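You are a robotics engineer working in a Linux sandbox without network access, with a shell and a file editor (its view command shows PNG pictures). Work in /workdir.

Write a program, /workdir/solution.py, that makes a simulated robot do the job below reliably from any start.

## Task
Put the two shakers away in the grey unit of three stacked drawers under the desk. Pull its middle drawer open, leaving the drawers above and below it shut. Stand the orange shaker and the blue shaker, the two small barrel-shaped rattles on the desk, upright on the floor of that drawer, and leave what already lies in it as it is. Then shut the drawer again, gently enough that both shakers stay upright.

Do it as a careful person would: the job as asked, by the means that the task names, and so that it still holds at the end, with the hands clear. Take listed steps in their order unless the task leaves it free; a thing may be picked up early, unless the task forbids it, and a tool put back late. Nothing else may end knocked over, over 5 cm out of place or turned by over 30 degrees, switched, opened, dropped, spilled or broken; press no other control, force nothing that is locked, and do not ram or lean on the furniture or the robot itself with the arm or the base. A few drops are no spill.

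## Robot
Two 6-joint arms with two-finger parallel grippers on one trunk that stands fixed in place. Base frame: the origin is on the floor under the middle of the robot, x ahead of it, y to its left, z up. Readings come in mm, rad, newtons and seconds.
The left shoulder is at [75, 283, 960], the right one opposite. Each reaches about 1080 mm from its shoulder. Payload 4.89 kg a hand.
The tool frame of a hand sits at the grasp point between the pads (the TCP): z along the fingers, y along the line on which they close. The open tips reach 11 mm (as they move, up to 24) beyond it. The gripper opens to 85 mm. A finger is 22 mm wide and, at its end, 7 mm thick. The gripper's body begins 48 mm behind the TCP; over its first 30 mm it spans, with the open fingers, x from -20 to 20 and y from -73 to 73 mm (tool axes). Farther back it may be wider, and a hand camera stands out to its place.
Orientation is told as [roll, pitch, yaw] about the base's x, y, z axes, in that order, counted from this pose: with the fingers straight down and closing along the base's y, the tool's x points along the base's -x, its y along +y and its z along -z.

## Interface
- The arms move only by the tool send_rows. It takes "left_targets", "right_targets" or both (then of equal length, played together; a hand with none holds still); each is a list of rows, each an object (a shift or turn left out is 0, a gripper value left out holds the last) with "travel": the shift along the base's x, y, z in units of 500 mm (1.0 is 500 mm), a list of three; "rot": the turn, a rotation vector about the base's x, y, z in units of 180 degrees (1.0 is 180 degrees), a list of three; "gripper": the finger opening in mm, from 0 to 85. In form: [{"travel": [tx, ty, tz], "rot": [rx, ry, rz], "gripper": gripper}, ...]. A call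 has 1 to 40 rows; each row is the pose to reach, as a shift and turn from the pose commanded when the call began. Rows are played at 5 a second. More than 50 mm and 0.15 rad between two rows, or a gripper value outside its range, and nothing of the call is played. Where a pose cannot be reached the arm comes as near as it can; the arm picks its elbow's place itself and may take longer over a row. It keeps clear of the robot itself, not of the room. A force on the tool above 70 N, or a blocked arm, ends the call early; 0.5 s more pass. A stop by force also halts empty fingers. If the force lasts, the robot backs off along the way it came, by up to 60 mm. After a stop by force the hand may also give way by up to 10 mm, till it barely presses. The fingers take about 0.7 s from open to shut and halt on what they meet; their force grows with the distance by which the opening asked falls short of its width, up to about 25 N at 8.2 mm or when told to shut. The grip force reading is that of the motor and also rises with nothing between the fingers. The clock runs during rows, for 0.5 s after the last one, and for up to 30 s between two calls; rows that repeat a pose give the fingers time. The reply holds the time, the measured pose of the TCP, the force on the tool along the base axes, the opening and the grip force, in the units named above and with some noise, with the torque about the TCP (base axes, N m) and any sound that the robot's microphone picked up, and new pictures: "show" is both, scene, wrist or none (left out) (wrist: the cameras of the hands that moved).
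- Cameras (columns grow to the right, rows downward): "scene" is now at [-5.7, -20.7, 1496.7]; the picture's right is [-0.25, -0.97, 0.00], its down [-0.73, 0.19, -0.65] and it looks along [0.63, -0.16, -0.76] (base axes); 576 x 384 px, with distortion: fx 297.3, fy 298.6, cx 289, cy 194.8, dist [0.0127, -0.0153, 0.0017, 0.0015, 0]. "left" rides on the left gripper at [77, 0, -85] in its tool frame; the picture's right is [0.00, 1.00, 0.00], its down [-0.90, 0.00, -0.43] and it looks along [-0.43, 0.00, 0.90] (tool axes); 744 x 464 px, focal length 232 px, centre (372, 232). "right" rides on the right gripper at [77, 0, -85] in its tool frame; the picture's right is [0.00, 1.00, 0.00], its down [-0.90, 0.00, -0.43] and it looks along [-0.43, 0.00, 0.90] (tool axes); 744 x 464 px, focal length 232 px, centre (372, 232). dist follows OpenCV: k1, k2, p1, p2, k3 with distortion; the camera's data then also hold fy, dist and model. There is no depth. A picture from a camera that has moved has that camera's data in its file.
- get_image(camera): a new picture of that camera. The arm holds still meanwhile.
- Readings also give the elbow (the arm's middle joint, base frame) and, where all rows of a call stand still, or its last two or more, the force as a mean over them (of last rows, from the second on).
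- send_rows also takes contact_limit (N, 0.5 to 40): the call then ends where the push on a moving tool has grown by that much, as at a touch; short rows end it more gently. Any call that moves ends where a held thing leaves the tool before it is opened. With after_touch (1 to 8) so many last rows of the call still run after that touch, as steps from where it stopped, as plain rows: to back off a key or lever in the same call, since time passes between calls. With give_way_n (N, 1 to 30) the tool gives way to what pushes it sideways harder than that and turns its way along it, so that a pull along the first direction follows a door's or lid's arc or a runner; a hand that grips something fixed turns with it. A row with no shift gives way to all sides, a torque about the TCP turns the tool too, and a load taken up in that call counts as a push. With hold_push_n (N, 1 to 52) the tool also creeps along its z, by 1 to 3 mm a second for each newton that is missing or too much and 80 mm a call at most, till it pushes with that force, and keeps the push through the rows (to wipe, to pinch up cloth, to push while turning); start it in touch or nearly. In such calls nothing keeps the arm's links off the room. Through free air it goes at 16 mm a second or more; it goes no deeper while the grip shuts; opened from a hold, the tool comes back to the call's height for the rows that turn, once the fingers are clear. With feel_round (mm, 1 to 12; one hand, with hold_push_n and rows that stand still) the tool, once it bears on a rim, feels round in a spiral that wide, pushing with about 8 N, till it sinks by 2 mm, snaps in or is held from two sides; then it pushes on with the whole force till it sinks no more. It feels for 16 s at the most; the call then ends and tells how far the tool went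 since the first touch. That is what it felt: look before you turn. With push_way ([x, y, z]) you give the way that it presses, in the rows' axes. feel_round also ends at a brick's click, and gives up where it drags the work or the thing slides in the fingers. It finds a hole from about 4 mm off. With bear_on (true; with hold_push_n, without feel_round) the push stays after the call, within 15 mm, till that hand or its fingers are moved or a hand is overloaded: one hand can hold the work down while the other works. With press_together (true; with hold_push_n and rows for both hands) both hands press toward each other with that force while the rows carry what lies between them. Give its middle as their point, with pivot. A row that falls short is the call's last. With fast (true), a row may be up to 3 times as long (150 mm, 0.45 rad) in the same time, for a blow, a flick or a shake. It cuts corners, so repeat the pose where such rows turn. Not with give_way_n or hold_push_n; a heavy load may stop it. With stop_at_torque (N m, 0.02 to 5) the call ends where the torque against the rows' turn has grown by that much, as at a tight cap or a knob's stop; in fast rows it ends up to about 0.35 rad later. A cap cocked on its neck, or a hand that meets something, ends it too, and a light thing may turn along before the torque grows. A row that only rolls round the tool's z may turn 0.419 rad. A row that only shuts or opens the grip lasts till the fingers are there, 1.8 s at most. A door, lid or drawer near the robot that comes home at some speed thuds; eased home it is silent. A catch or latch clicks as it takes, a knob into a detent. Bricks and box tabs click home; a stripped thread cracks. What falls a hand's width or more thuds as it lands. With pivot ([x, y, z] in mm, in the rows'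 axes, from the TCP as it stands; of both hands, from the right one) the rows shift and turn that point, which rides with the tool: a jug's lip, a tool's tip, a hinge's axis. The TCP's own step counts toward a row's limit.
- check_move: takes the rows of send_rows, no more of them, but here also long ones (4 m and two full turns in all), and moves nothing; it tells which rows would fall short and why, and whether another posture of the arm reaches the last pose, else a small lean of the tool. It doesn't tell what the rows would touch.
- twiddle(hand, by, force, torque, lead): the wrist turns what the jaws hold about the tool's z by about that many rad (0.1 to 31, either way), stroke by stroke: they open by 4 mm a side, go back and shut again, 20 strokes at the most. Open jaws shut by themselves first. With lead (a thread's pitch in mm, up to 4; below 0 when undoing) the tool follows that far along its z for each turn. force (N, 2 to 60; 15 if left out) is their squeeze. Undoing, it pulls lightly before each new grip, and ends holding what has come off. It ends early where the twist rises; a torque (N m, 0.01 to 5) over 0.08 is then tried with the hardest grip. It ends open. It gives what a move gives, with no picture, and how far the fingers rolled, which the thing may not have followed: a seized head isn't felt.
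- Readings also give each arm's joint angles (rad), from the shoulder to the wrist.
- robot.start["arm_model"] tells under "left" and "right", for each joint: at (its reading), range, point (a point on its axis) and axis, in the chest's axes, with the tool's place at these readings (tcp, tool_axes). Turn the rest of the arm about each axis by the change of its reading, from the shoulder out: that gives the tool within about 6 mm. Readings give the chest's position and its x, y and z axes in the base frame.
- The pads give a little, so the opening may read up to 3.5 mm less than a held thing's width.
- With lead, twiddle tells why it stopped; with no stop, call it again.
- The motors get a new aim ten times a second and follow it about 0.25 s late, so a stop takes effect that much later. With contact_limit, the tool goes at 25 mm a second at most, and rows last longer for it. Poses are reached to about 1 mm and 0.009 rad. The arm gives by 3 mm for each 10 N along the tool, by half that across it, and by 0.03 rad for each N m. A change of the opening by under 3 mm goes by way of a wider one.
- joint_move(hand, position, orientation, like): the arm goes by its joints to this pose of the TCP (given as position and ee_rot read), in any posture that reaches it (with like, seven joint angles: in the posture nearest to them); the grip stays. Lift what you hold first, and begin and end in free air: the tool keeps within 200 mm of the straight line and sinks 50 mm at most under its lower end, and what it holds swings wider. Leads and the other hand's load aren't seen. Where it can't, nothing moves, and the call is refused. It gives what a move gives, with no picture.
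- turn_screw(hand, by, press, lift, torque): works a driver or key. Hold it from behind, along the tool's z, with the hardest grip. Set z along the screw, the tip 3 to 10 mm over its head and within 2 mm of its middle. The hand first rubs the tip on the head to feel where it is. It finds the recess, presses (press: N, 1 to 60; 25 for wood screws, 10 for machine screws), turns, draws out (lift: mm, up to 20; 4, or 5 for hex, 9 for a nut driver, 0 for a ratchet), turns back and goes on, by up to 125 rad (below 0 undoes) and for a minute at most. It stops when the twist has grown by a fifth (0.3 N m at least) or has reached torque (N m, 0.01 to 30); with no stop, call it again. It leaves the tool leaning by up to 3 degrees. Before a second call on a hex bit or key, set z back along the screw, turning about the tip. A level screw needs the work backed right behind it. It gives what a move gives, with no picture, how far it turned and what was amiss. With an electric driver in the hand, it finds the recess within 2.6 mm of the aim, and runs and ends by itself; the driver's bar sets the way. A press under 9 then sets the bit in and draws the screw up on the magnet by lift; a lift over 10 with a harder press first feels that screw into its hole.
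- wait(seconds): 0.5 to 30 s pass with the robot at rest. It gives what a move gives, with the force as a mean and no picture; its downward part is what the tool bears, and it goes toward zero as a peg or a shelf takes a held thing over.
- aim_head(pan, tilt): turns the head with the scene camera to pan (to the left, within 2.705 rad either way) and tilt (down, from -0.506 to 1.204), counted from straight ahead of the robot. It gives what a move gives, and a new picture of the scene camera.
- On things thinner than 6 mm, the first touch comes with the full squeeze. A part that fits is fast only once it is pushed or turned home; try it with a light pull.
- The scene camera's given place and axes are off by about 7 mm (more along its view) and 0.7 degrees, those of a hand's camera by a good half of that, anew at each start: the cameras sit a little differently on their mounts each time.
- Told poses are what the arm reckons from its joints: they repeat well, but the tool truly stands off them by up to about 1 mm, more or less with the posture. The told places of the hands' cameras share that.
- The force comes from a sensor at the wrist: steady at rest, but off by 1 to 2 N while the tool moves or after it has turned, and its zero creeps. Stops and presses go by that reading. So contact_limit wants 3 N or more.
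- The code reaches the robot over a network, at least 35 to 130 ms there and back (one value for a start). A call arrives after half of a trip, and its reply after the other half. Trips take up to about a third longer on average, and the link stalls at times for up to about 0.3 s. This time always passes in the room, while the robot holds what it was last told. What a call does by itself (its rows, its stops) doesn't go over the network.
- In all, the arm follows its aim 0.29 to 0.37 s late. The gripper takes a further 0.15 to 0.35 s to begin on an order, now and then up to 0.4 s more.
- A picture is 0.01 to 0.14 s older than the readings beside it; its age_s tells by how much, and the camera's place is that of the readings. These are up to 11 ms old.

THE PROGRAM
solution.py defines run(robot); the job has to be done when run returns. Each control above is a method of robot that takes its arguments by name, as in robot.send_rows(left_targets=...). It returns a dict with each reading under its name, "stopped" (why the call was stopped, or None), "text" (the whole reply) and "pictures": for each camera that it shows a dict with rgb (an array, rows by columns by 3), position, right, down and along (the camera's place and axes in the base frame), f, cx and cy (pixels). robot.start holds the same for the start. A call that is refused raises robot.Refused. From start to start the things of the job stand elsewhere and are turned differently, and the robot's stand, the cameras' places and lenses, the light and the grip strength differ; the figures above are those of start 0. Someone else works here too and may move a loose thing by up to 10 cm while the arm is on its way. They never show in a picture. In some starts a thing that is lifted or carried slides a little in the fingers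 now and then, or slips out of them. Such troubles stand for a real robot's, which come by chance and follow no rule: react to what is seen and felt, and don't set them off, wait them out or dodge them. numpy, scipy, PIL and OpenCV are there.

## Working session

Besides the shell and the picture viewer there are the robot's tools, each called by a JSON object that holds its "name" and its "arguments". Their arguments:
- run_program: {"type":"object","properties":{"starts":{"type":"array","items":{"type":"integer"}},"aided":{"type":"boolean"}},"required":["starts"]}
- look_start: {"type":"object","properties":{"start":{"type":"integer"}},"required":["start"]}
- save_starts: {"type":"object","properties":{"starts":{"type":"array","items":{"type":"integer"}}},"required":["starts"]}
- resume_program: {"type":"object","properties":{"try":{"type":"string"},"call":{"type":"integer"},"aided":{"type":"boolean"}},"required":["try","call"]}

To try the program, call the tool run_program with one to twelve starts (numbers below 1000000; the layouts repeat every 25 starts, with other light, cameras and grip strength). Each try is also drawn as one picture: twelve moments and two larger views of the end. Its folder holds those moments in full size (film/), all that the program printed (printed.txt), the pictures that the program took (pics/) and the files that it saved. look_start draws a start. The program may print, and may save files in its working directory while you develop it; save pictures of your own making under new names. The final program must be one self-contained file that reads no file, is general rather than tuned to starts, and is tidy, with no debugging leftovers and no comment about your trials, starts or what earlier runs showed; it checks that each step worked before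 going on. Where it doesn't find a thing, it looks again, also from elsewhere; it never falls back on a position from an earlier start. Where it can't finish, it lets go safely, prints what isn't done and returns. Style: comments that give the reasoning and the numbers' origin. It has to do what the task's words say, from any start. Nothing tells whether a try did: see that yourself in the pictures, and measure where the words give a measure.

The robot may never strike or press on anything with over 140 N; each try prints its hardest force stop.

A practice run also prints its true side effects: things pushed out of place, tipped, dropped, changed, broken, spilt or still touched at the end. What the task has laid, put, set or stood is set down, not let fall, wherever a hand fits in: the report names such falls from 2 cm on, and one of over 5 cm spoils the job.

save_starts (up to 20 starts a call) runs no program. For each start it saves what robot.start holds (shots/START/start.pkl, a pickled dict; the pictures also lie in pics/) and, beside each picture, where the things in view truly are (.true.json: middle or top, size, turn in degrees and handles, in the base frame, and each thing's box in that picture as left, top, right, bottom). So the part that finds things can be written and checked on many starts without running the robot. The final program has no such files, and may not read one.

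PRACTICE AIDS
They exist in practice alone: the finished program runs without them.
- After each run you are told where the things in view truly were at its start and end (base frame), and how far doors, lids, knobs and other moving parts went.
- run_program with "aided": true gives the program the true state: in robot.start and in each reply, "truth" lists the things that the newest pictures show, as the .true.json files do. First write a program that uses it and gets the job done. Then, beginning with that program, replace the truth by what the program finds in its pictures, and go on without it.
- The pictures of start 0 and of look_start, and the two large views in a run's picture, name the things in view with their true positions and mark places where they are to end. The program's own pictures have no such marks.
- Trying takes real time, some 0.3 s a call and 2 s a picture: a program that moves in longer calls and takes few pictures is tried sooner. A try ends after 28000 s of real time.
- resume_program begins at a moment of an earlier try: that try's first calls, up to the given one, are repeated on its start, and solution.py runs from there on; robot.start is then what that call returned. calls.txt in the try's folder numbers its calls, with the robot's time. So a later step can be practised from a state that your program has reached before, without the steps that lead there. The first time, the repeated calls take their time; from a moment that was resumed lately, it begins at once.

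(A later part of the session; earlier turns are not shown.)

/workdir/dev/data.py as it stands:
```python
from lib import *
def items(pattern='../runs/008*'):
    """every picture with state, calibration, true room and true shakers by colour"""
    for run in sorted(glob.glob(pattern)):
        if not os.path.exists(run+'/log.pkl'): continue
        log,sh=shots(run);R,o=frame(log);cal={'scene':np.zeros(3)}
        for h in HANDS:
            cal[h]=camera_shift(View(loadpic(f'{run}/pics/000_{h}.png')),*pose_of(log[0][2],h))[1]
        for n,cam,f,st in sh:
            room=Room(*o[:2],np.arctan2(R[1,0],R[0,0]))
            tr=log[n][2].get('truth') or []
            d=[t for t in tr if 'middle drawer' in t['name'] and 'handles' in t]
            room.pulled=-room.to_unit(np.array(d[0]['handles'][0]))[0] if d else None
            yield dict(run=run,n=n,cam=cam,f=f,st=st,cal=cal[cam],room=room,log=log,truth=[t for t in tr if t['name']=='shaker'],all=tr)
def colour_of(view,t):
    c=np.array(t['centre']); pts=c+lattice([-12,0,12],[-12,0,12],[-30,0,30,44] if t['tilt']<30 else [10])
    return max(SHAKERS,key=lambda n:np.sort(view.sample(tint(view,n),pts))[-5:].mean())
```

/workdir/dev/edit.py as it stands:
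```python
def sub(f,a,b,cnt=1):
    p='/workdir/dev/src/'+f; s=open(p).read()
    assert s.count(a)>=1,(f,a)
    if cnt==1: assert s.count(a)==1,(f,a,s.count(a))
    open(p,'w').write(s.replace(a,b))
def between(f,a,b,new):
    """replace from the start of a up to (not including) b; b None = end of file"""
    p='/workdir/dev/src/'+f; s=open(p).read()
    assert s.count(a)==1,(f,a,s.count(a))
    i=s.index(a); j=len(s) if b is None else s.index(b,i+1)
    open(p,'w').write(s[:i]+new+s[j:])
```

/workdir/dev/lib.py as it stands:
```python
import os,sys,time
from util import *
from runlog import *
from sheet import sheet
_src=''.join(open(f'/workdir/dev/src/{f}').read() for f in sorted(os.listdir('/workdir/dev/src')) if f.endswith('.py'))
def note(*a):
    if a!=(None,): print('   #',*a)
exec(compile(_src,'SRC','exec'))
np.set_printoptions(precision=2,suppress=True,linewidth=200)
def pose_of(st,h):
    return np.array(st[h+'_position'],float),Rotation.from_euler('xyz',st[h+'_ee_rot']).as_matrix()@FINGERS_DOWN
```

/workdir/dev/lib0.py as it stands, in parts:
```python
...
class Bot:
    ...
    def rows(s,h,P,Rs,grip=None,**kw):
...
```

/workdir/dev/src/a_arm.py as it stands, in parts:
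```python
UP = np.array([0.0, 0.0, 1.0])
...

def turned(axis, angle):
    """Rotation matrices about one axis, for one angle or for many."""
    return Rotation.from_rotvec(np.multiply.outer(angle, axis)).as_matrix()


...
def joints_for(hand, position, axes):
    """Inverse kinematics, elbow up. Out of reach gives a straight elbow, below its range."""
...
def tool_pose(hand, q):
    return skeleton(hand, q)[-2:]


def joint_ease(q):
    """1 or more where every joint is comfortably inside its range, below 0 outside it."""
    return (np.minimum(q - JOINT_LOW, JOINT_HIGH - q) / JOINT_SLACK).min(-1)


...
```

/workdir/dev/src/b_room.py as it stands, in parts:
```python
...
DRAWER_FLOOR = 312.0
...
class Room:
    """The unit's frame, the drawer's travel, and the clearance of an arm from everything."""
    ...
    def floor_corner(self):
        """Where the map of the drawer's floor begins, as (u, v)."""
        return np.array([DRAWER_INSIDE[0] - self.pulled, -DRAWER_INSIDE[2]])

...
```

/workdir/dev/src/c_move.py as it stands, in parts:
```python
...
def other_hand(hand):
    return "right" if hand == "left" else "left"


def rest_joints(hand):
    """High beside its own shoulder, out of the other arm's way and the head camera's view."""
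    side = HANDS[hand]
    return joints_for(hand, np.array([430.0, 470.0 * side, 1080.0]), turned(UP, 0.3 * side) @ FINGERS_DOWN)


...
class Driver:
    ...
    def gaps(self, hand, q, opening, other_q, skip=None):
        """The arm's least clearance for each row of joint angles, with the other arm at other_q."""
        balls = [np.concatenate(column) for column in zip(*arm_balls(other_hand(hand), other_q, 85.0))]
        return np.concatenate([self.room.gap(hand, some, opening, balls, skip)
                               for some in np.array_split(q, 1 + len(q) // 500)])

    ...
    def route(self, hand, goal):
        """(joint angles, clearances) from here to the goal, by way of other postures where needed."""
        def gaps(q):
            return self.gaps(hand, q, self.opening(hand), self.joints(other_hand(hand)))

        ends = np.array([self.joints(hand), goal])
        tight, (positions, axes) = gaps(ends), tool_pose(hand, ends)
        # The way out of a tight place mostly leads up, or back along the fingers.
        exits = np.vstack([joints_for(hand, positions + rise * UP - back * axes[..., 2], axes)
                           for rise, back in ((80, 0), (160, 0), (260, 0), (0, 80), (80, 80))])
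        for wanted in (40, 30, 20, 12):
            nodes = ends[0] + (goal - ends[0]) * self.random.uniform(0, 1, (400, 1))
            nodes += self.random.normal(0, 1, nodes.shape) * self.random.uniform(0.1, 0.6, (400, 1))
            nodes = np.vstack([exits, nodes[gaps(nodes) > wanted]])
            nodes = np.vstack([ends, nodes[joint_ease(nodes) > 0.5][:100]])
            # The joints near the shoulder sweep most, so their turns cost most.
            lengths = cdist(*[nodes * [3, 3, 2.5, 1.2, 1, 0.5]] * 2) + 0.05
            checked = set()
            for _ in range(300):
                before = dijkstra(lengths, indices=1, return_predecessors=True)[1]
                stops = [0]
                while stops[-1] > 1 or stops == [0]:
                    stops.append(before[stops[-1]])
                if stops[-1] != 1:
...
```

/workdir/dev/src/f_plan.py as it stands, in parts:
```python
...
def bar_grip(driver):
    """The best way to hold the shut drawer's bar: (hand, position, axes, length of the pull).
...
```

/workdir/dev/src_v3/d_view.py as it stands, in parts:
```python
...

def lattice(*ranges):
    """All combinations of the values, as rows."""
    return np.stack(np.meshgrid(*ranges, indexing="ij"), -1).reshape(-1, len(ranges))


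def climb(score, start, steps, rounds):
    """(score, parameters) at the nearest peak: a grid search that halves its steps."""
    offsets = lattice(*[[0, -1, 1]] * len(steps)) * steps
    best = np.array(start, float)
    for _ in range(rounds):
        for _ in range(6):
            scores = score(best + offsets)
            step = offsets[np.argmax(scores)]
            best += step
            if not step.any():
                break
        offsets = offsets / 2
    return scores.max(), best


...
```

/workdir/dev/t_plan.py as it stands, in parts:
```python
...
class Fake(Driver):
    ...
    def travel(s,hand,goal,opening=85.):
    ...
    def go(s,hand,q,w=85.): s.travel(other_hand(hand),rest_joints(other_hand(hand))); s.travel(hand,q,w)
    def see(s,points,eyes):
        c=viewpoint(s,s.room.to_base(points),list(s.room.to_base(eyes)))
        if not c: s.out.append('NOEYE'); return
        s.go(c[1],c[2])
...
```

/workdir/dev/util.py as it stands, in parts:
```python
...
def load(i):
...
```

```bash
cd /workdir/dev; cat > t_route.py <<'E'
from t_plan import *
i=int(sys.argv[1]);rng=np.random.default_rng(i)
for seed in range(int(sys.argv[2])):
    st=load(i);room=Room(*(st['o'][:2]+rng.normal(0,3,2)),np.arctan2(st['R'][1,0],st['R'][0,0])+rng.normal(0,.01));d=Fake(room);d.random=np.random.default_rng(seed)
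    hand,shut,axes,pull=bar_grip(d)
    room.pulled=pull;barq=joints_for(hand,shut-pull*room.inward-45*axes[:,2],axes);d.q[hand]=barq;d.w[hand]=34.
    if seed==0 and len(sys.argv)>3:
        p,f=tool_pose(hand,barq)
        for r,b in ((0,0),(40,0),(80,0),(120,0),(160,0),(260,0),(0,40),(0,80),(80,80)):
            q=joints_for(hand,p+r*UP-b*f[:,2],f)[None];print(r,b,q,joint_ease(q),d.gaps(hand,q,34,rest_joints(other_hand(hand))))
    u,v=room.floor_corner()+[140,0]
    d.see(lattice(np.linspace(u-130,-30,4),[v,0,-v],[DRAWER_FLOOR]),[(u, 0, 660), (u - 50, 0, 660), (u, 70, 660), (u, -70, 660), (u, 0, 760), (u + 60, 0, 700)])
    if seed%2: d.travel(hand,rest_joints(hand))
    d.go(hand,barq,34.)
    print(i,pull,*d.out,flush=True)
E
(python3 t_route.py 4 6 v > /tmp/a.txt 2>&1 & python3 t_route.py 5 6 v > /tmp/b.txt 2>&1; wait); cat /tmp/a.txt /tmp/b.txt
```

```text
0 0 [[ 0.95  1.7   1.88  4.02  2.13 -0.74]] [2.53] [19.96]
40 0 [[ 0.95  1.61  1.98  4.03  2.13 -0.74]] [2.53] [19.96]
80 0 [[ 0.95  1.52  2.07  4.03  2.13 -0.74]] [2.26] [19.23]
120 0 [[ 0.95  1.42  2.16  4.02  2.13 -0.74]] [2.01] [-20.77]
160 0 [[ 0.95  1.31  2.24  3.99  2.13 -0.74]] [1.79] [-60.77]
260 0 [[ 0.95  1.01  2.4   3.85  2.13 -0.74]] [1.31] [-33.72]
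0 40 [[ 1.01  1.63  1.97  4.02  2.15 -0.67]] [2.54] [-3.44]
0 80 [[ 1.08  1.56  2.06  3.99  2.18 -0.59]] [2.28] [-25.78]
80 80 [[ 1.08  1.36  2.24  3.96  2.18 -0.59]] [1.78] [-42.06]
4 330.0 20/20/5(3s) 20/20/4(5s)
4 330.0 20/22/4(2s) 40/48/3 12/19/5(10s)
4 330.0 20/22/4(4s) 20/22/4(5s)
4 330.0 20/20/4(3s) 40/41/3 20/22/4(7s)
4 330.0 30/19/6(2s) 20/19/4(6s)
4 330.0 20/19/4(3s) 40/43/3 12/14/5(9s)
0 0 [[ 0.91  1.74  1.91  4.13  2.1  -0.79]] [2.16] [21.56]
40 0 [[ 0.91  1.65  2.01  4.14  2.1  -0.79]] [2.42] [28.21]
80 0 [[ 0.91  1.56  2.11  4.14  2.1  -0.79]] [2.15] [19.23]
120 0 [[ 0.91  1.46  2.2   4.14  2.1  -0.79]] [1.89] [-20.77]
160 0 [[ 0.91  1.35  2.28  4.12  2.1  -0.79]] [1.65] [-60.77]
260 0 [[ 0.91  1.05  2.46  3.98  2.1  -0.79]] [1.15] [-38.42]
0 40 [[ 0.98  1.67  2.01  4.12  2.13 -0.72]] [2.43] [7.35]
0 80 [[ 1.05  1.6   2.1   4.11  2.16 -0.65]] [2.17] [-11.64]
80 80 [[ 1.05  1.41  2.28  4.09  2.16 -0.65]] [1.65] [-42.06]
5 385.0 20/20/4(3s) 20/22/5(7s)
5 385.0 20/20/4(3s) 40/43/3 12/12/5(10s)
5 385.0 20/20/5(5s) 30/22/5(5s)
5 385.0 20/21/5(3s) 40/70/3 20/22/4(6s)
5 385.0 20/21/4(5s) 12/20/3(8s)
5 385.0 20/22/5(4s) 40/60/3 12/13/5(9s)
```

```bash
cd /workdir/dev; python3 - <<'E'
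from edit import *
between('c_move.py','        # The way out of a tight place mostly','            # The joints near the shoulder sweep','''        # The way out of a tight place is mostly a shift of the hand: up, or up and aside.
        shifts = np.vstack([lattice([0], [0], [80, 160, 260]),
                            lattice([0, 80, 160], [-250, -120, 120, 250], [30, 80, 160]) @ self.room.axes.T])
        exits = joints_for(hand, positions + shifts[:, None], axes).reshape(-1, 6)
        for wanted in (40, 28, 18, 10):
            nodes = ends[0] + (goal - ends[0]) * self.random.uniform(0, 1, (400, 1))
            nodes += self.random.normal(0, 1, nodes.shape) * self.random.uniform(0.1, 0.6, (400, 1))
            nodes = np.vstack([exits[gaps(exits) > min(wanted, *tight) - 3], nodes[gaps(nodes) > wanted][:70]])
            nodes = np.vstack([ends, nodes[joint_ease(nodes) > 0.5]])
''')
between('d_view.py','def lattice(','def climb(','')
sub('a_arm.py','def turned(','''def lattice(*ranges):
    """All combinations of the values, as rows."""
    return np.stack(np.meshgrid(*ranges, indexing="ij"), -1).reshape(-1, len(ranges))


def turned(''')
E
(python3 t_route.py 4 6 > /tmp/a.txt 2>&1 & python3 t_route.py 5 6 > /tmp/b.txt 2>&1; wait); cat /tmp/a.txt /tmp/b.txt
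```

```text
4 330.0 18/19/4(2s) 18/20/4(4s)
4 330.0 18/22/4(2s) 40/48/3 18/19/4(10s)
4 330.0 18/22/4(4s) 18/18/5(6s)
4 330.0 18/19/5(3s) 40/41/3 18/22/4(7s)
4 330.0 28/19/5(4s) 28/19/5(5s)
4 330.0 18/18/4(3s) 40/43/3 10/14/5(13s)
5 385.0 18/20/4(3s) 28/22/5(4s)
5 385.0 18/20/4(3s) 40/43/3 18/19/4(9s)
5 385.0 18/22/5(5s) 18/22/4(7s)
5 385.0 18/19/3(3s) 40/70/3 18/22/4(7s)
5 385.0 28/22/4(4s) 18/22/4(7s)
5 385.0 18/19/4(4s) 40/60/3 18/18/5(10s)
```

```bash
cd /workdir/dev; sed -i 's/for wanted in (40, 28, 18, 10):/for wanted in (40, 28, 18, 18, 10, 10):/' src/c_move.py; (python3 t_plan.py 0 13 > /tmp/a.txt 2>&1 & python3 t_plan.py 13 25 > /tmp/b.txt 2>&1; wait); cat /tmp/a.txt /tmp/b.txt | awk '{o=""; for(i=1;i<=NF;i++){ if ($i ~ /^40\/([2-9][0-9]|1[0-9][0-9])\/[0-9](\([23]s\))?$/) continue; o=o" "$i}; print o}'; sh build.sh dbg.py
```

```text
 0 45 r 385.0 0.81 r0:1.04 l-40:1.15 | 10s
 1 45 r 385.0 0.76 r-24:1.15 l0:1.06 | 17s
 2 45 r 385.0 0.81 r-12:1.31 r-24:1.31 | 10s
 3 45 r 385.0 0.76 r-12:1.31 l40:0.96 | 15s
 4 0 l 330.0 0.49 l0:0.83 r-12:0.87 | 18/19/3(2s) 18/19/4(11s) 25s
 5 0 l 385.0 0.81 r-24:1.61 r-12:1.02 | 18/19/4(3s) 18/19/4(9s) 22s
 6 45 r 385.0 0.81 r-24:1.21 l-32:1.21 | 17s
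 7 0 l 330.0 0.49 l0:0.83 r-12:0.87 | 18/19/3(2s) 18/19/4(10s) 22s
 8 45 r 385.0 0.81 r-32:1.40 r-12:0.83 | 10s
 9 45 l 360.0 0.8 r-24:1.14 l-40:1.20 | 18s
 10 45 r 385.0 0.81 l0:1.06 r-24:1.41 | 10s
 11 45 l 385.0 0.68 l-32:1.04 r-12:0.83 | 40/19/3 40/19/3 16s
 12 45 r 385.0 0.76 r-12:1.31 r-12:0.83 | 13s
 13 45 r 385.0 0.81 r-24:1.46 r-12:1.14 | 11s
 14 0 l 330.0 0.49 l0:0.79 r-12:0.87 | 18/19/3(2s) 18/19/4(11s) 28s
 15 45 r 385.0 0.81 r0:1.04 r-24:1.33 | 10s
 16 45 r 385.0 0.81 r-12:1.31 r-32:0.98 | 8s
 17 45 r 385.0 0.81 r-32:1.31 l0:1.01 | 16s
 18 45 l 330.0 0.74 l12:0.92 r-24:1.25 | 13s
 19 45 l 360.0 0.79 r-12:0.95 l-40:0.49 | 13s
 20 45 l 330.0 0.74 l12:0.84 l-32:0.56 | 13s
 21 45 r 385.0 0.81 l0:0.93 l-32:1.07 | 12s
 22 45 r 385.0 0.76 r-24:1.31 r-24:1.15 | 10s
 23 45 r 385.0 0.76 l0:1.06 r-40:1.08 | 14s
 24 45 l 360.0 0.79 l0:0.81 r-12:0.95 | 13s
1666 ../solution.py
```

{"name": "run_program", "arguments": {"starts": [100,101,102,103,104,105,106,107,108,109,110,111], "aided": false}}

```text
start 100: the program ran to its end; ended at 172 s after 67 calls; force stops 0; side effects: none; picture: runs/026_start100/film.png
truly, at the start (base frame, mm): middle drawer unit drawer middle [918.0, 197.0, 349.0], slid to 0.0 (shut 0.0, open 405.0); shaker middle [764.0, 100.0, 795.0], turned 78.0 degrees; shaker middle [1018.0, 66.0, 795.0], turned -26.0 degrees; marker middle [855.0, 358.0, 757.0], turned -41.0 degrees; drive middle [833.0, 465.0, 808.0], turned -45.0 degrees; pen middle [710.0, 504.0, 754.0], turned -48.0 degrees
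truly, at the end (base frame, mm): middle drawer unit drawer middle [918.0, 197.0, 349.0], slid to -0.0 (shut 0.0, open 405.0); shaker middle [938.0, 274.0, 357.0], turned 78.0 degrees; shaker middle [936.0, 153.0, 357.0], turned -27.0 degrees; microphone middle [520.0, 803.0, 862.0], turned -45.0 degrees; pen middle [710.0, 504.0, 754.0], turned -48.0 degrees
truly, parts that move: middle drawer unit drawer slides from 0 (shut) to 405 (open) mm: 0 at the start, 0 to 384.6 on the way, -0 at the end; top drawer unit drawer slides from 0 (shut) to 405 (open) mm: 0 at the start, 0 to 0 on the way, 0 at the end; bottom drawer unit drawer slides from 0 (shut) to 405 (open) mm: 0 at the start, 0 to 0 on the way, 0 at the end; dock switch turns from -12 (shut) to 12 (open) degrees: -12 at the start, -12 to -12 on the way, -12 at the end; copy button slides from 0 (shut) to 2 (open) mm: -0 at the start, -0 to -0 on the way, -0 at the end; charger switch turns from -12 (shut) to 12 (open) degrees: -12 at the start, -12 to -12 on the way, -12 at the end; second spring contact slides from 0 (shut) to 4 (open) mm: -0 at the start, -0 to -0 on the way, -0 at the end; first spring contact slides from 0 (shut) to 4 (open) mm: -0 at the start, -0 to -0 on the way, -0 at the end
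Both shakers stand in the middle drawer, and it is shut.

start 101: the program ran to its end; ended at 182 s after 66 calls; force stops 0; side effects: none; picture: runs/026_start101/film.png
truly, at the start (base frame, mm): middle drawer unit drawer middle [847.0, 268.0, 349.0], slid to 0.0 (shut 0.0, open 405.0); shaker middle [692.0, 349.0, 795.0], turned -80.0 degrees; shaker middle [805.0, 177.0, 795.0], turned 157.0 degrees; drive middle [762.0, 536.0, 808.0], turned -45.0 degrees; marker middle [784.0, 429.0, 757.0], turned -41.0 degrees; pen middle [640.0, 575.0, 754.0], turned -48.0 degrees; drive middle [792.0, 566.0, 808.0], turned -45.0 degrees; copy button middle [681.0, 627.0, 805.0], slid to -0.0 (shut 0.0, open 2.0); charger switch middle [864.0, 420.0, 780.0], turned to -12.0 degrees (shut -12.0, open 12.0); drive rack middle [792.0, 566.0, 765.0], turned -45.0 degrees; first spring contact middle [887.0, 435.0, 776.0], slid to -0.0 (shut 0.0, open 4.0); drive middle [822.0, 595.0, 808.0], turned -45.0 degrees; dock switch middle [625.0, 682.0, 806.0], turned to -12.0 degrees (shut -12.0, open 12.0); second spring contact middle [915.0, 406.0, 776.0], slid to -0.0 (shut 0.0, open 4.0); battery charger middle [907.0, 426.0, 765.0], turned -45.0 degrees; drive dock middle [674.0, 674.0, 777.0], turned -45.0 degrees
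truly, at the end (base frame, mm): middle drawer unit drawer middle [847.0, 268.0, 349.0], slid to 0.0 (shut 0.0, open 405.0); shaker middle [873.0, 356.0, 357.0], turned -64.0 degrees; shaker middle [843.0, 167.0, 357.0], turned -8.0 degrees; pen middle [640.0, 575.0, 754.0], turned -48.0 degrees; drive middle [762.0, 536.0, 808.0], turned -45.0 degrees; drive dock middle [674.0, 674.0, 777.0], turned -45.0 degrees
truly, parts that move: middle drawer unit drawer slides from 0 (shut) to 405 (open) mm: 0 at the start, 0 to 383.4 on the way, 0 at the end; copy button slides from 0 (shut) to 2 (open) mm: -0 at the start, -0 to -0 on the way, -0 at the end; charger switch turns from -12 (shut) to 12 (open) degrees: -12 at the start, -12 to -12 on the way, -12 at the end; first spring contact slides from 0 (shut) to 4 (open) mm: -0 at the start, -0 to -0 on the way, -0 at the end; dock switch turns from -12 (shut) to 12 (open) degrees: -12 at the start, -12 to -12 on the way, -12 at the end; second spring contact slides from 0 (shut) to 4 (open) mm: -0 at the start, -0 to -0 on the way, -0 at the end; top drawer unit drawer slides from 0 (shut) to 405 (open) mm: 0 at the start, 0 to 0 on the way, 0 at the end; bottom drawer unit drawer slides from 0 (shut) to 405 (open) mm: 0 at the start, 0 to 0 on the way, 0 at the end
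Both shakers stand in the middle drawer, and it is shut.

start 102: the program ran to its end; ended at 181 s after 67 calls; force stops 0; side effects: none; picture: runs/026_start102/film.png
truly, at the start (base frame, mm): middle drawer unit drawer middle [918.0, 197.0, 349.0], slid to 0.0 (shut 0.0, open 405.0); shaker middle [841.0, -3.0, 795.0], turned 1.0 degrees; shaker middle [876.0, 112.0, 795.0], turned 15.0 degrees; marker middle [855.0, 358.0, 757.0], turned -41.0 degrees; pen middle [710.0, 504.0, 754.0], turned -48.0 degrees
truly, at the end (base frame, mm): middle drawer unit drawer middle [918.0, 197.0, 349.0], slid to 0.0 (shut 0.0, open 405.0); shaker middle [936.0, 274.0, 357.0], turned 1.0 degrees; shaker middle [904.0, 105.0, 357.0], turned -150.0 degrees; dock switch middle [696.0, 611.0, 806.0], turned to -12.0 degrees (shut -12.0, open 12.0); microphone middle [520.0, 803.0, 862.0], turned -45.0 degrees; pen middle [710.0, 504.0, 754.0], turned -48.0 degrees
truly, parts that move: middle drawer unit drawer slides from 0 (shut) to 405 (open) mm: 0 at the start, 0 to 383.7 on the way, 0 at the end; dock switch turns from -12 (shut) to 12 (open) degrees: -12 at the start, -12 to -12 on the way, -12 at the end; top drawer unit drawer slides from 0 (shut) to 405 (open) mm: 0 at the start, 0 to 0 on the way, 0 at the end; bottom drawer unit drawer slides from 0 (shut) to 405 (open) mm: 0 at the start, 0 to 0 on the way, 0 at the end; copy button slides from 0 (shut) to 2 (open) mm: -0 at the start, -0 to -0 on the way, -0 at the end; charger switch turns from -12 (shut) to 12 (open) degrees: -12 at the start, -12 to -12 on the way, -12 at the end; first spring contact slides from 0 (shut) to 4 (open) mm: -0 at the start, -0 to -0 on the way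, -0 at the end; microphone switch turns from -12 (shut) to 12 (open) degrees: -12 at the start, -12 to -12 on the way, -12 at the end
Both shakers stand in the middle drawer, and it is shut.

start 103: the program ran to its end; ended at 215 s after 83 calls; force stops 0; side effects: none; picture: runs/026_start103/film.png
truly, at the start (base frame, mm): middle drawer unit drawer middle [847.0, 268.0, 349.0], slid to 0.0 (shut 0.0, open 405.0); shaker middle [829.0, 112.0, 795.0], turned -53.0 degrees; shaker middle [919.0, 255.0, 795.0], turned -50.0 degrees; marker middle [784.0, 429.0, 757.0], turned -41.0 degrees; pen middle [640.0, 575.0, 754.0], turned -48.0 degrees; drive middle [762.0, 536.0, 808.0], turned -45.0 degrees
truly, at the end (base frame, mm): middle drawer unit drawer middle [847.0, 268.0, 349.0], slid to 0.0 (shut 0.0, open 405.0); shaker middle [910.0, 299.0, 357.0], turned -53.0 degrees; shaker middle [841.0, 369.0, 357.0], turned 10.0 degrees; dock switch middle [625.0, 682.0, 806.0], turned to -12.0 degrees (shut -12.0, open 12.0); pen middle [640.0, 575.0, 754.0], turned -48.0 degrees; copy button middle [681.0, 627.0, 805.0], slid to -0.0 (shut 0.0, open 2.0); microphone switch middle [443.0, 846.0, 866.0], turned to -12.0 degrees (shut -12.0, open 12.0); drive middle [762.0, 536.0, 808.0], turned -45.0 degrees; drive dock middle [674.0, 674.0, 777.0], turned -45.0 degrees
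truly, parts that move: middle drawer unit drawer slides from 0 (shut) to 405 (open) mm: 0 at the start, 0 to 383.8 on the way, 0 at the end; microphone switch turns from -12 (shut) to 12 (open) degrees: -12 at the start, -12 to -12 on the way, -12 at the end; top drawer unit drawer slides from 0 (shut) to 405 (open) mm: 0 at the start, 0 to 0 on the way, 0 at the end; bottom drawer unit drawer slides from 0 (shut) to 405 (open) mm: 0 at the start, 0 to 0 on the way, 0 at the end; dock switch turns from -12 (shut) to 12 (open) degrees: -12 at the start, -12 to -12 on the way, -12 at the end; copy button slides from 0 (shut) to 2 (open) mm: -0 at the start, -0 to -0 on the way, -0 at the end; charger switch turns from -12 (shut) to 12 (open) degrees: -12 at the start, -12 to -12 on the way, -12 at the end; second spring contact slides from 0 (shut) to 4 (open) mm: -0 at the start, -0 to -0 on the way, -0 at the end
Both shakers stand in the middle drawer, and it is shut.

start 104: the program ran to its end; ended at 205 s after 66 calls; force stops 0; side effects: none; picture: runs/026_start104/film.png
truly, at the start (base frame, mm): middle drawer unit drawer middle [888.0, 40.0, 349.0], slid to 0.0 (shut 0.0, open 405.0); shaker middle [800.0, 281.0, 795.0], turned 25.0 degrees; shaker middle [870.0, -196.0, 795.0], turned -12.0 degrees; guitar pick middle [969.0, -219.0, 751.0], turned -90.0 degrees; tin lid middle [1000.0, -140.0, 778.0], turned -90.0 degrees; guitar pick middle [1013.0, -265.0, 751.0], turned -40.0 degrees; pick tin middle [1000.0, -140.0, 765.0], turned -90.0 degrees
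truly, at the end (base frame, mm): middle drawer unit drawer middle [888.0, 40.0, 349.0], slid to -0.0 (shut 0.0, open 405.0)
truly, parts that move: middle drawer unit drawer slides from 0 (shut) to 405 (open) mm: 0 at the start, 0 to 329.1 on the way, -0 at the end; top drawer unit drawer slides from 0 (shut) to 405 (open) mm: 0 at the start, 0 to 0 on the way, 0 at the end; bottom drawer unit drawer slides from 0 (shut) to 405 (open) mm: 0 at the start, 0 to 0 on the way, 0 at the end; copy button slides from 0 (shut) to 2 (open) mm: -0 at the start, -0 to -0 on the way, -0 at the end; charger switch turns from -12 (shut) to 12 (open) degrees: -12 at the start, -12 to -12 on the way, -12 at the end; dock switch turns from -12 (shut) to 12 (open) degrees: -12 at the start, -12 to -12 on the way, -12 at the end; second spring contact slides from 0 (shut) to 4 (open) mm: -0 at the start, -0 to -0 on the way, -0 at the end; first spring contact slides from 0 (shut) to 4 (open) mm: -0 at the start, -0 to -0 on the way, -0 at the end
Both shakers stand in the middle drawer, and it is shut.

start 105: the program ran to its end; ended at 191 s after 68 calls; force stops 0; side effects: none; picture: runs/026_start105/film.png
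truly, at the start (base frame, mm): middle drawer unit drawer middle [938.0, 90.0, 349.0], slid to 0.0 (shut 0.0, open 405.0); shaker middle [946.0, -28.0, 795.0], turned 67.0 degrees; shaker middle [927.0, -181.0, 795.0], turned 113.0 degrees; guitar pick middle [1063.0, -215.0, 751.0], turned -40.0 degrees
truly, at the end (base frame, mm): middle drawer unit drawer middle [938.0, 90.0, 349.0], slid to -0.0 (shut 0.0, open 405.0)
truly, parts that move: middle drawer unit drawer slides from 0 (shut) to 405 (open) mm: 0 at the start, 0 to 384.8 on the way, -0 at the end; top drawer unit drawer slides from 0 (shut) to 405 (open) mm: 0 at the start, 0 to 0 on the way, 0 at the end; bottom drawer unit drawer slides from 0 (shut) to 405 (open) mm: 0 at the start, 0 to 0 on the way, 0 at the end; charger switch turns from -12 (shut) to 12 (open) degrees: -12 at the start, -12 to -12 on the way, -12 at the end; second spring contact slides from 0 (shut) to 4 (open) mm: -0 at the start, -0 to -0 on the way, -0 at the end; first spring contact slides from 0 (shut) to 4 (open) mm: -0 at the start, -0 to -0 on the way, -0 at the end
Both shakers stand in the middle drawer, and it is shut.

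start 106: the program ran to its end; ended at 186 s after 67 calls; force stops 0; side effects: none; picture: runs/026_start106/film.png
truly, at the start (base frame, mm): middle drawer unit drawer middle [883.0, 232.0, 349.0], slid to 0.0 (shut 0.0, open 405.0); shaker middle [781.0, 265.0, 795.0], turned -170.0 degrees; shaker middle [948.0, 94.0, 795.0], turned 176.0 degrees; marker middle [820.0, 393.0, 757.0], turned -41.0 degrees; drive middle [798.0, 501.0, 808.0], turned -45.0 degrees; pen middle [675.0, 539.0, 754.0], turned -48.0 degrees; charger switch middle [899.0, 384.0, 780.0], turned to -12.0 degrees (shut -12.0, open 12.0); drive middle [827.0, 530.0, 808.0], turned -45.0 degrees; copy button middle [716.0, 592.0, 805.0], slid to -0.0 (shut 0.0, open 2.0); first spring contact middle [923.0, 399.0, 776.0], slid to -0.0 (shut 0.0, open 4.0); drive rack middle [827.0, 530.0, 765.0], turned -45.0 degrees; drive middle [857.0, 560.0, 808.0], turned -45.0 degrees; battery charger middle [942.0, 391.0, 765.0], turned -45.0 degrees; dock switch middle [661.0, 647.0, 806.0], turned to -12.0 degrees (shut -12.0, open 12.0); battery middle [974.0, 313.0, 757.0], turned -37.0 degrees; drive dock middle [709.0, 638.0, 777.0], turned -45.0 degrees
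truly, at the end (base frame, mm): middle drawer unit drawer middle [883.0, 232.0, 349.0], slid to 0.0 (shut 0.0, open 405.0); shaker middle [909.0, 323.0, 357.0], turned -154.0 degrees; shaker middle [958.0, 233.0, 357.0], turned 180.0 degrees; microphone switch middle [478.0, 810.0, 866.0], turned to -12.0 degrees (shut -12.0, open 12.0); pen middle [675.0, 539.0, 754.0], turned -48.0 degrees; microphone middle [484.0, 838.0, 862.0], turned -45.0 degrees; drive dock middle [709.0, 638.0, 777.0], turned -45.0 degrees
truly, parts that move: middle drawer unit drawer slides from 0 (shut) to 405 (open) mm: 0 at the start, 0 to 383.7 on the way, 0 at the end; charger switch turns from -12 (shut) to 12 (open) degrees: -12 at the start, -12 to -12 on the way, -12 at the end; copy button slides from 0 (shut) to 2 (open) mm: -0 at the start, -0 to -0 on the way, -0 at the end; first spring contact slides from 0 (shut) to 4 (open) mm: -0 at the start, -0 to -0 on the way, -0 at the end; dock switch turns from -12 (shut) to 12 (open) degrees: -12 at the start, -12 to -12 on the way, -12 at the end; top drawer unit drawer slides from 0 (shut) to 405 (open) mm: 0 at the start, 0 to 0 on the way, 0 at the end; bottom drawer unit drawer slides from 0 (shut) to 405 (open) mm: 0 at the start, 0 to 0 on the way, 0 at the end; microphone switch turns from -12 (shut) to 12 (open) degrees: -12 at the start, -12 to -12 on the way, -12 at the end
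Both shakers stand in the middle drawer, and it is shut.

start 107: the program ran to its end; ended at 207 s after 70 calls; force stops 0; side effects: none; picture: runs/026_start107/film.png
truly, at the start (base frame, mm): middle drawer unit drawer middle [888.0, 40.0, 349.0], slid to 0.0 (shut 0.0, open 405.0); shaker middle [835.0, 279.0, 795.0], turned -64.0 degrees; shaker middle [924.0, -237.0, 795.0], turned -159.0 degrees
truly, at the end (base frame, mm): middle drawer unit drawer middle [888.0, 40.0, 349.0], slid to -0.0 (shut 0.0, open 405.0)
truly, parts that move: middle drawer unit drawer slides from 0 (shut) to 405 (open) mm: 0 at the start, 0 to 300.2 on the way, -0 at the end; top drawer unit drawer slides from 0 (shut) to 405 (open) mm: 0 at the start, 0 to 0 on the way, 0 at the end; bottom drawer unit drawer slides from 0 (shut) to 405 (open) mm: 0 at the start, 0 to 0 on the way, 0 at the end; copy button slides from 0 (shut) to 2 (open) mm: -0 at the start, -0 to -0 on the way, -0 at the end; charger switch turns from -12 (shut) to 12 (open) degrees: -12 at the start, -12 to -12 on the way, -12 at the end; dock switch turns from -12 (shut) to 12 (open) degrees: -12 at the start, -12 to -12 on the way, -12 at the end; first spring contact slides from 0 (shut) to 4 (open) mm: -0 at the start, -0 to -0 on the way, -0 at the end; second spring contact slides from 0 (shut) to 4 (open) mm: -0 at the start, -0 to -0 on the way, -0 at the end
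Both shakers stand in the middle drawer, and it is shut.

start 108: the program ran to its end; ended at 159 s after 65 calls; force stops 0; side effects: none; picture: runs/026_start108/film.png
truly, at the start (base frame, mm): middle drawer unit drawer middle [918.0, 197.0, 349.0], slid to 0.0 (shut 0.0, open 405.0); shaker middle [928.0, 96.0, 795.0], turned -72.0 degrees; shaker middle [912.0, -61.0, 795.0], turned -168.0 degrees; marker middle [855.0, 358.0, 757.0], turned -41.0 degrees; drive middle [833.0, 465.0, 808.0], turned -45.0 degrees; charger switch middle [934.0, 349.0, 780.0], turned to -12.0 degrees (shut -12.0, open 12.0); pen middle [710.0, 504.0, 754.0], turned -48.0 degrees; drive middle [863.0, 495.0, 808.0], turned -45.0 degrees; battery charger middle [978.0, 355.0, 765.0], turned -45.0 degrees; copy button middle [752.0, 557.0, 805.0], slid to -0.0 (shut 0.0, open 2.0); battery middle [1009.0, 278.0, 757.0], turned -37.0 degrees; drive rack middle [863.0, 495.0, 765.0], turned -45.0 degrees; battery middle [1026.0, 247.0, 757.0], turned -59.0 degrees; drive middle [892.0, 525.0, 808.0], turned -45.0 degrees; dock switch middle [696.0, 611.0, 806.0], turned to -12.0 degrees (shut -12.0, open 12.0); drive dock middle [744.0, 603.0, 777.0], turned -45.0 degrees
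truly, at the end (base frame, mm): middle drawer unit drawer middle [918.0, 197.0, 349.0], slid to -0.0 (shut 0.0, open 405.0); dock switch middle [696.0, 611.0, 806.0], turned to -12.0 degrees (shut -12.0, open 12.0); microphone middle [520.0, 803.0, 862.0], turned -45.0 degrees; pen middle [710.0, 504.0, 754.0], turned -48.0 degrees
truly, parts that move: middle drawer unit drawer slides from 0 (shut) to 405 (open) mm: 0 at the start, 0 to 383.5 on the way, -0 at the end; charger switch turns from -12 (shut) to 12 (open) degrees: -12 at the start, -12 to -12 on the way, -12 at the end; copy button slides from 0 (shut) to 2 (open) mm: -0 at the start, -0 to -0 on the way, -0 at the end; dock switch turns from -12 (shut) to 12 (open) degrees: -12 at the start, -12 to -12 on the way, -12 at the end; top drawer unit drawer slides from 0 (shut) to 405 (open) mm: 0 at the start, 0 to 0 on the way, 0 at the end; bottom drawer unit drawer slides from 0 (shut) to 405 (open) mm: 0 at the start, 0 to 0 on the way, 0 at the end; microphone switch turns from -12 (shut) to 12 (open) degrees: -12 at the start, -12 to -12 on the way, -12 at the end; first spring contact slides from 0 (shut) to 4 (open) mm: -0 at the start, -0 to -0 on the way, -0 at the end
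Both shakers stand in the middle drawer, and it is shut.

start 109: the program ran to its end; ended at 242 s after 86 calls; force stops 0; side effects: none; picture: runs/026_start109/film.png
truly, at the start (base frame, mm): middle drawer unit drawer middle [918.0, 268.0, 349.0], slid to 0.0 (shut 0.0, open 405.0); shaker middle [619.0, 405.0, 795.0], turned -135.0 degrees; shaker middle [1021.0, 72.0, 795.0], turned 83.0 degrees; pen middle [710.0, 575.0, 754.0], turned -48.0 degrees; drive middle [833.0, 536.0, 808.0], turned -45.0 degrees; copy button middle [752.0, 627.0, 805.0], slid to -0.0 (shut 0.0, open 2.0); marker middle [855.0, 429.0, 757.0], turned -41.0 degrees; dock switch middle [696.0, 682.0, 806.0], turned to -12.0 degrees (shut -12.0, open 12.0); drive middle [863.0, 566.0, 808.0], turned -45.0 degrees; drive dock middle [744.0, 674.0, 777.0], turned -45.0 degrees; drive rack middle [863.0, 566.0, 765.0], turned -45.0 degrees; charger switch middle [934.0, 420.0, 780.0], turned to -12.0 degrees (shut -12.0, open 12.0); drive middle [892.0, 595.0, 808.0], turned -45.0 degrees
truly, at the end (base frame, mm): middle drawer unit drawer middle [918.0, 268.0, 349.0], slid to 0.0 (shut 0.0, open 405.0); pen middle [710.0, 575.0, 754.0], turned -48.0 degrees
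truly, parts that move: middle drawer unit drawer slides from 0 (shut) to 405 (open) mm: 0 at the start, 0 to 361 on the way, 0 at the end; copy button slides from 0 (shut) to 2 (open) mm: -0 at the start, -0 to -0 on the way, -0 at the end; dock switch turns from -12 (shut) to 12 (open) degrees: -12 at the start, -12 to -12 on the way, -12 at the end; charger switch turns from -12 (shut) to 12 (open) degrees: -12 at the start, -12 to -12 on the way, -12 at the end; top drawer unit drawer slides from 0 (shut) to 405 (open) mm: 0 at the start, 0 to 0 on the way, 0 at the end; bottom drawer unit drawer slides from 0 (shut) to 405 (open) mm: 0 at the start, 0 to 0 on the way, 0 at the end; second spring contact slides from 0 (shut) to 4 (open) mm: -0 at the start, -0 to -0 on the way, -0 at the end; first spring contact slides from 0 (shut) to 4 (open) mm: -0 at the start, -0 to -0 on the way, -0 at the end
Both shakers stand in the middle drawer, and it is shut.

start 110: the program ran to its end; ended at 176 s after 66 calls; force stops 0; side effects: none; picture: runs/026_start110/film.png
truly, at the start (base frame, mm): middle drawer unit drawer middle [918.0, 197.0, 349.0], slid to 0.0 (shut 0.0, open 405.0); shaker middle [885.0, 227.0, 795.0], turned -76.0 degrees; shaker middle [946.0, -42.0, 795.0], turned -149.0 degrees; marker middle [855.0, 358.0, 757.0], turned -41.0 degrees; drive middle [833.0, 466.0, 808.0], turned -45.0 degrees; pen middle [710.0, 504.0, 754.0], turned -48.0 degrees; charger switch middle [934.0, 349.0, 780.0], turned to -12.0 degrees (shut -12.0, open 12.0); copy button middle [751.0, 557.0, 805.0], slid to -0.0 (shut 0.0, open 2.0); drive middle [862.0, 495.0, 808.0], turned -45.0 degrees; drive rack middle [862.0, 495.0,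 765.0], turned -45.0 degrees; dock switch middle [696.0, 611.0, 806.0], turned to -12.0 degrees (shut -12.0, open 12.0)
truly, at the end (base frame, mm): middle drawer unit drawer middle [918.0, 197.0, 349.0], slid to 0.0 (shut 0.0, open 405.0); shaker middle [913.0, 95.0, 357.0], turned 119.0 degrees; shaker middle [954.0, 276.0, 357.0], turned -134.0 degrees; microphone switch middle [513.0, 775.0, 866.0], turned to -12.0 degrees (shut -12.0, open 12.0); dock switch middle [696.0, 611.0, 806.0], turned to -12.0 degrees (shut -12.0, open 12.0); microphone middle [519.0, 803.0, 862.0], turned -45.0 degrees; copy button middle [751.0, 557.0, 805.0], slid to -0.0 (shut 0.0, open 2.0); pen middle [710.0, 504.0, 754.0], turned -48.0 degrees
truly, parts that move: middle drawer unit drawer slides from 0 (shut) to 405 (open) mm: 0 at the start, 0 to 386.1 on the way, 0 at the end; charger switch turns from -12 (shut) to 12 (open) degrees: -12 at the start, -12 to -12 on the way, -12 at the end; copy button slides from 0 (shut) to 2 (open) mm: -0 at the start, -0 to -0 on the way, -0 at the end; dock switch turns from -12 (shut) to 12 (open) degrees: -12 at the start, -12 to -12 on the way, -12 at the end; top drawer unit drawer slides from 0 (shut) to 405 (open) mm: 0 at the start, 0 to 0 on the way, 0 at the end; bottom drawer unit drawer slides from 0 (shut) to 405 (open) mm: 0 at the start, 0 to 0 on the way, 0 at the end; second spring contact slides from 0 (shut) to 4 (open) mm: -0 at the start, -0 to -0 on the way, -0 at the end; first spring contact slides from 0 (shut) to 4 (open) mm: -0 at the start, -0 to -0 on the way, -0 at the end
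Both shakers stand in the middle drawer, and it is shut.

start 111: the program ran to its end; ended at 185 s after 67 calls; force stops 0; side effects: none; picture: runs/026_start111/film.png
truly, at the start (base frame, mm): middle drawer unit drawer middle [953.0, 232.0, 349.0], slid to 0.0 (shut 0.0, open 405.0); shaker middle [804.0, 316.0, 795.0], turned -107.0 degrees; shaker middle [828.0, 95.0, 795.0], turned -144.0 degrees; drive middle [868.0, 501.0, 808.0], turned -45.0 degrees; pen middle [746.0, 539.0, 754.0], turned -48.0 degrees; copy button middle [787.0, 592.0, 805.0], slid to -0.0 (shut 0.0, open 2.0); marker middle [890.0, 393.0, 757.0], turned -41.0 degrees; drive middle [898.0, 530.0, 808.0], turned -45.0 degrees; dock switch middle [731.0, 647.0, 806.0], turned to -12.0 degrees (shut -12.0, open 12.0); charger switch middle [970.0, 384.0, 780.0], turned to -12.0 degrees (shut -12.0, open 12.0); drive rack middle [898.0, 530.0, 765.0], turned -45.0 degrees; drive dock middle [780.0, 638.0, 777.0], turned -45.0 degrees; drive middle [928.0, 560.0, 808.0], turned -45.0 degrees
truly, at the end (base frame, mm): middle drawer unit drawer middle [953.0, 232.0, 349.0], slid to -0.0 (shut 0.0, open 405.0)
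truly, parts that move: middle drawer unit drawer slides from 0 (shut) to 405 (open) mm: 0 at the start, 0 to 385.5 on the way, -0 at the end; copy button slides from 0 (shut) to 2 (open) mm: -0 at the start, -0 to -0 on the way, -0 at the end; dock switch turns from -12 (shut) to 12 (open) degrees: -12 at the start, -12 to -12 on the way, -12 at the end; charger switch turns from -12 (shut) to 12 (open) degrees: -12 at the start, -12 to -12 on the way, -12 at the end; top drawer unit drawer slides from 0 (shut) to 405 (open) mm: 0 at the start, 0 to 0 on the way, 0 at the end; bottom drawer unit drawer slides from 0 (shut) to 405 (open) mm: 0 at the start, 0 to 0 on the way, 0 at the end; first spring contact slides from 0 (shut) to 4 (open) mm: -0 at the start, -0 to -0 on the way, -0 at the end
Both shakers stand in the middle drawer, and it is shut.
```

```bash
cd /workdir/dev; cat > t_sum.py <<'E'
"""per run: notable events; and a sheet of the last drawer picture before shutting"""
import pickle,glob,re,sys,os,cv2,numpy as np
ims=[]
for run in sorted(glob.glob('../runs/'+sys.argv[1]+'_*')):
    ev=[]
    if os.path.exists(run+'/log.pkl'):
        log=pickle.load(open(run+'/log.pkl','rb'))
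        for n,(name,kw,rep) in enumerate(log):
            for l in (rep.get('text') or '').split('\n'):
                if 'leant' in l or 'thud' in l or 'left the tool' in l or 'its limit' in l or 'short' in l or 'blocked' in l: ev.append(f'{n}:{l[:60]}')
        for l in open(run+'/trace.txt'):
            w=l.split()
            if w[0]!='#': n=w[0]; continue
            l=l.replace('np.float64','')
            num=[float(x) for x in re.findall(r'-?\d+\.?\d*(?:e-?\d+)?',l)]
            if w[1] in('LOST','TOUCH','MISSED','right','nudge','no','Traceback','STAGED'): ev.append(f'{n}:{w[1]}')
            if w[1]=='slide' and (abs(num[3]-num[1])>3 or num[2]<0.6*num[0]): ev.append(f'{n}:slide{np.round(num,1).tolist()}')
            if w[1]=='down' and (abs(num[0])>3 or 'False' in l): ev.append(f'{n}:down {num[0]:.0f} {w[-1]}')
            if w[1]=='near' and (np.hypot(num[1],num[2])>10): ev.append(f'{n}:near{np.round(num[1:3]).tolist()}')
            if w[1]=='again' and num[0]<0.5: ev.append(f'{n}:again{num[0]}')
            if w[1]=='bar' and w[2]!='grip' and (num[0]<0.6 or abs(num[1])>9): ev.append(f'{n}:bar{np.round(num,2).tolist()}')
            if w[1]=='unit' and num[0]<0.55: ev.append(f'{n}:unit{num[0]:.2f}')
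            if w[1]=='route' and num[0]<18: ev.append(f'{n}:route{num[0]}')
            if w[1]=='shut': ev.append(f'shut{num[0]:.1f}')
    print(run[8:],*ev)
    fs=sorted(glob.glob(run+'/pics/*.png'))
    import json
    pick=[f for f in fs if 'scene' not in f and 600<json.load(open(f[:-4]+'.json'))['position'][2]<790 and json.load(open(f[:-4]+'.json'))['along'][2]<-0.85]
    if pick:
        im=cv2.imread(pick[-1])[:290,142:602]; im=(255*(im/255.)**0.75).astype(np.uint8)
        cv2.putText(im,run[17:],(4,16),0,.6,(0,255,0),2); ims.append(cv2.resize(im,None,fx=.8,fy=.8,interpolation=cv2.INTER_AREA))
while len(ims)%4: ims.append(0*ims[0])
cv2.imwrite('../view/sum.png',np.vstack([np.hstack(ims[i:i+4]) for i in range(0,len(ims),4)]))
E
python3 t_sum.py 026
```

```text
026_start100 7:bar[0.81, 9.29] shut0.7
026_start101 shut1.5
026_start102 67:unit0.53 shut2.1
026_start103 46:slide[0.7, -0.5, 0.3, -7.3] shut1.5
026_start104 shut2.4
026_start105 shut1.3
026_start106 48:down 11 True 49:down 11 True shut1.5
026_start107 7:bar[0.84, 11.29] 40:near[-13.0, 2.0] shut0.3
026_start108 shut1.4
026_start109 28:slide[0.7, -1.2, 0.4, 13.5] 29:down 20 True 68:down 11 True 69:down 11 True shut0.2
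026_start110 shut0.0
026_start111 shut0.0
```

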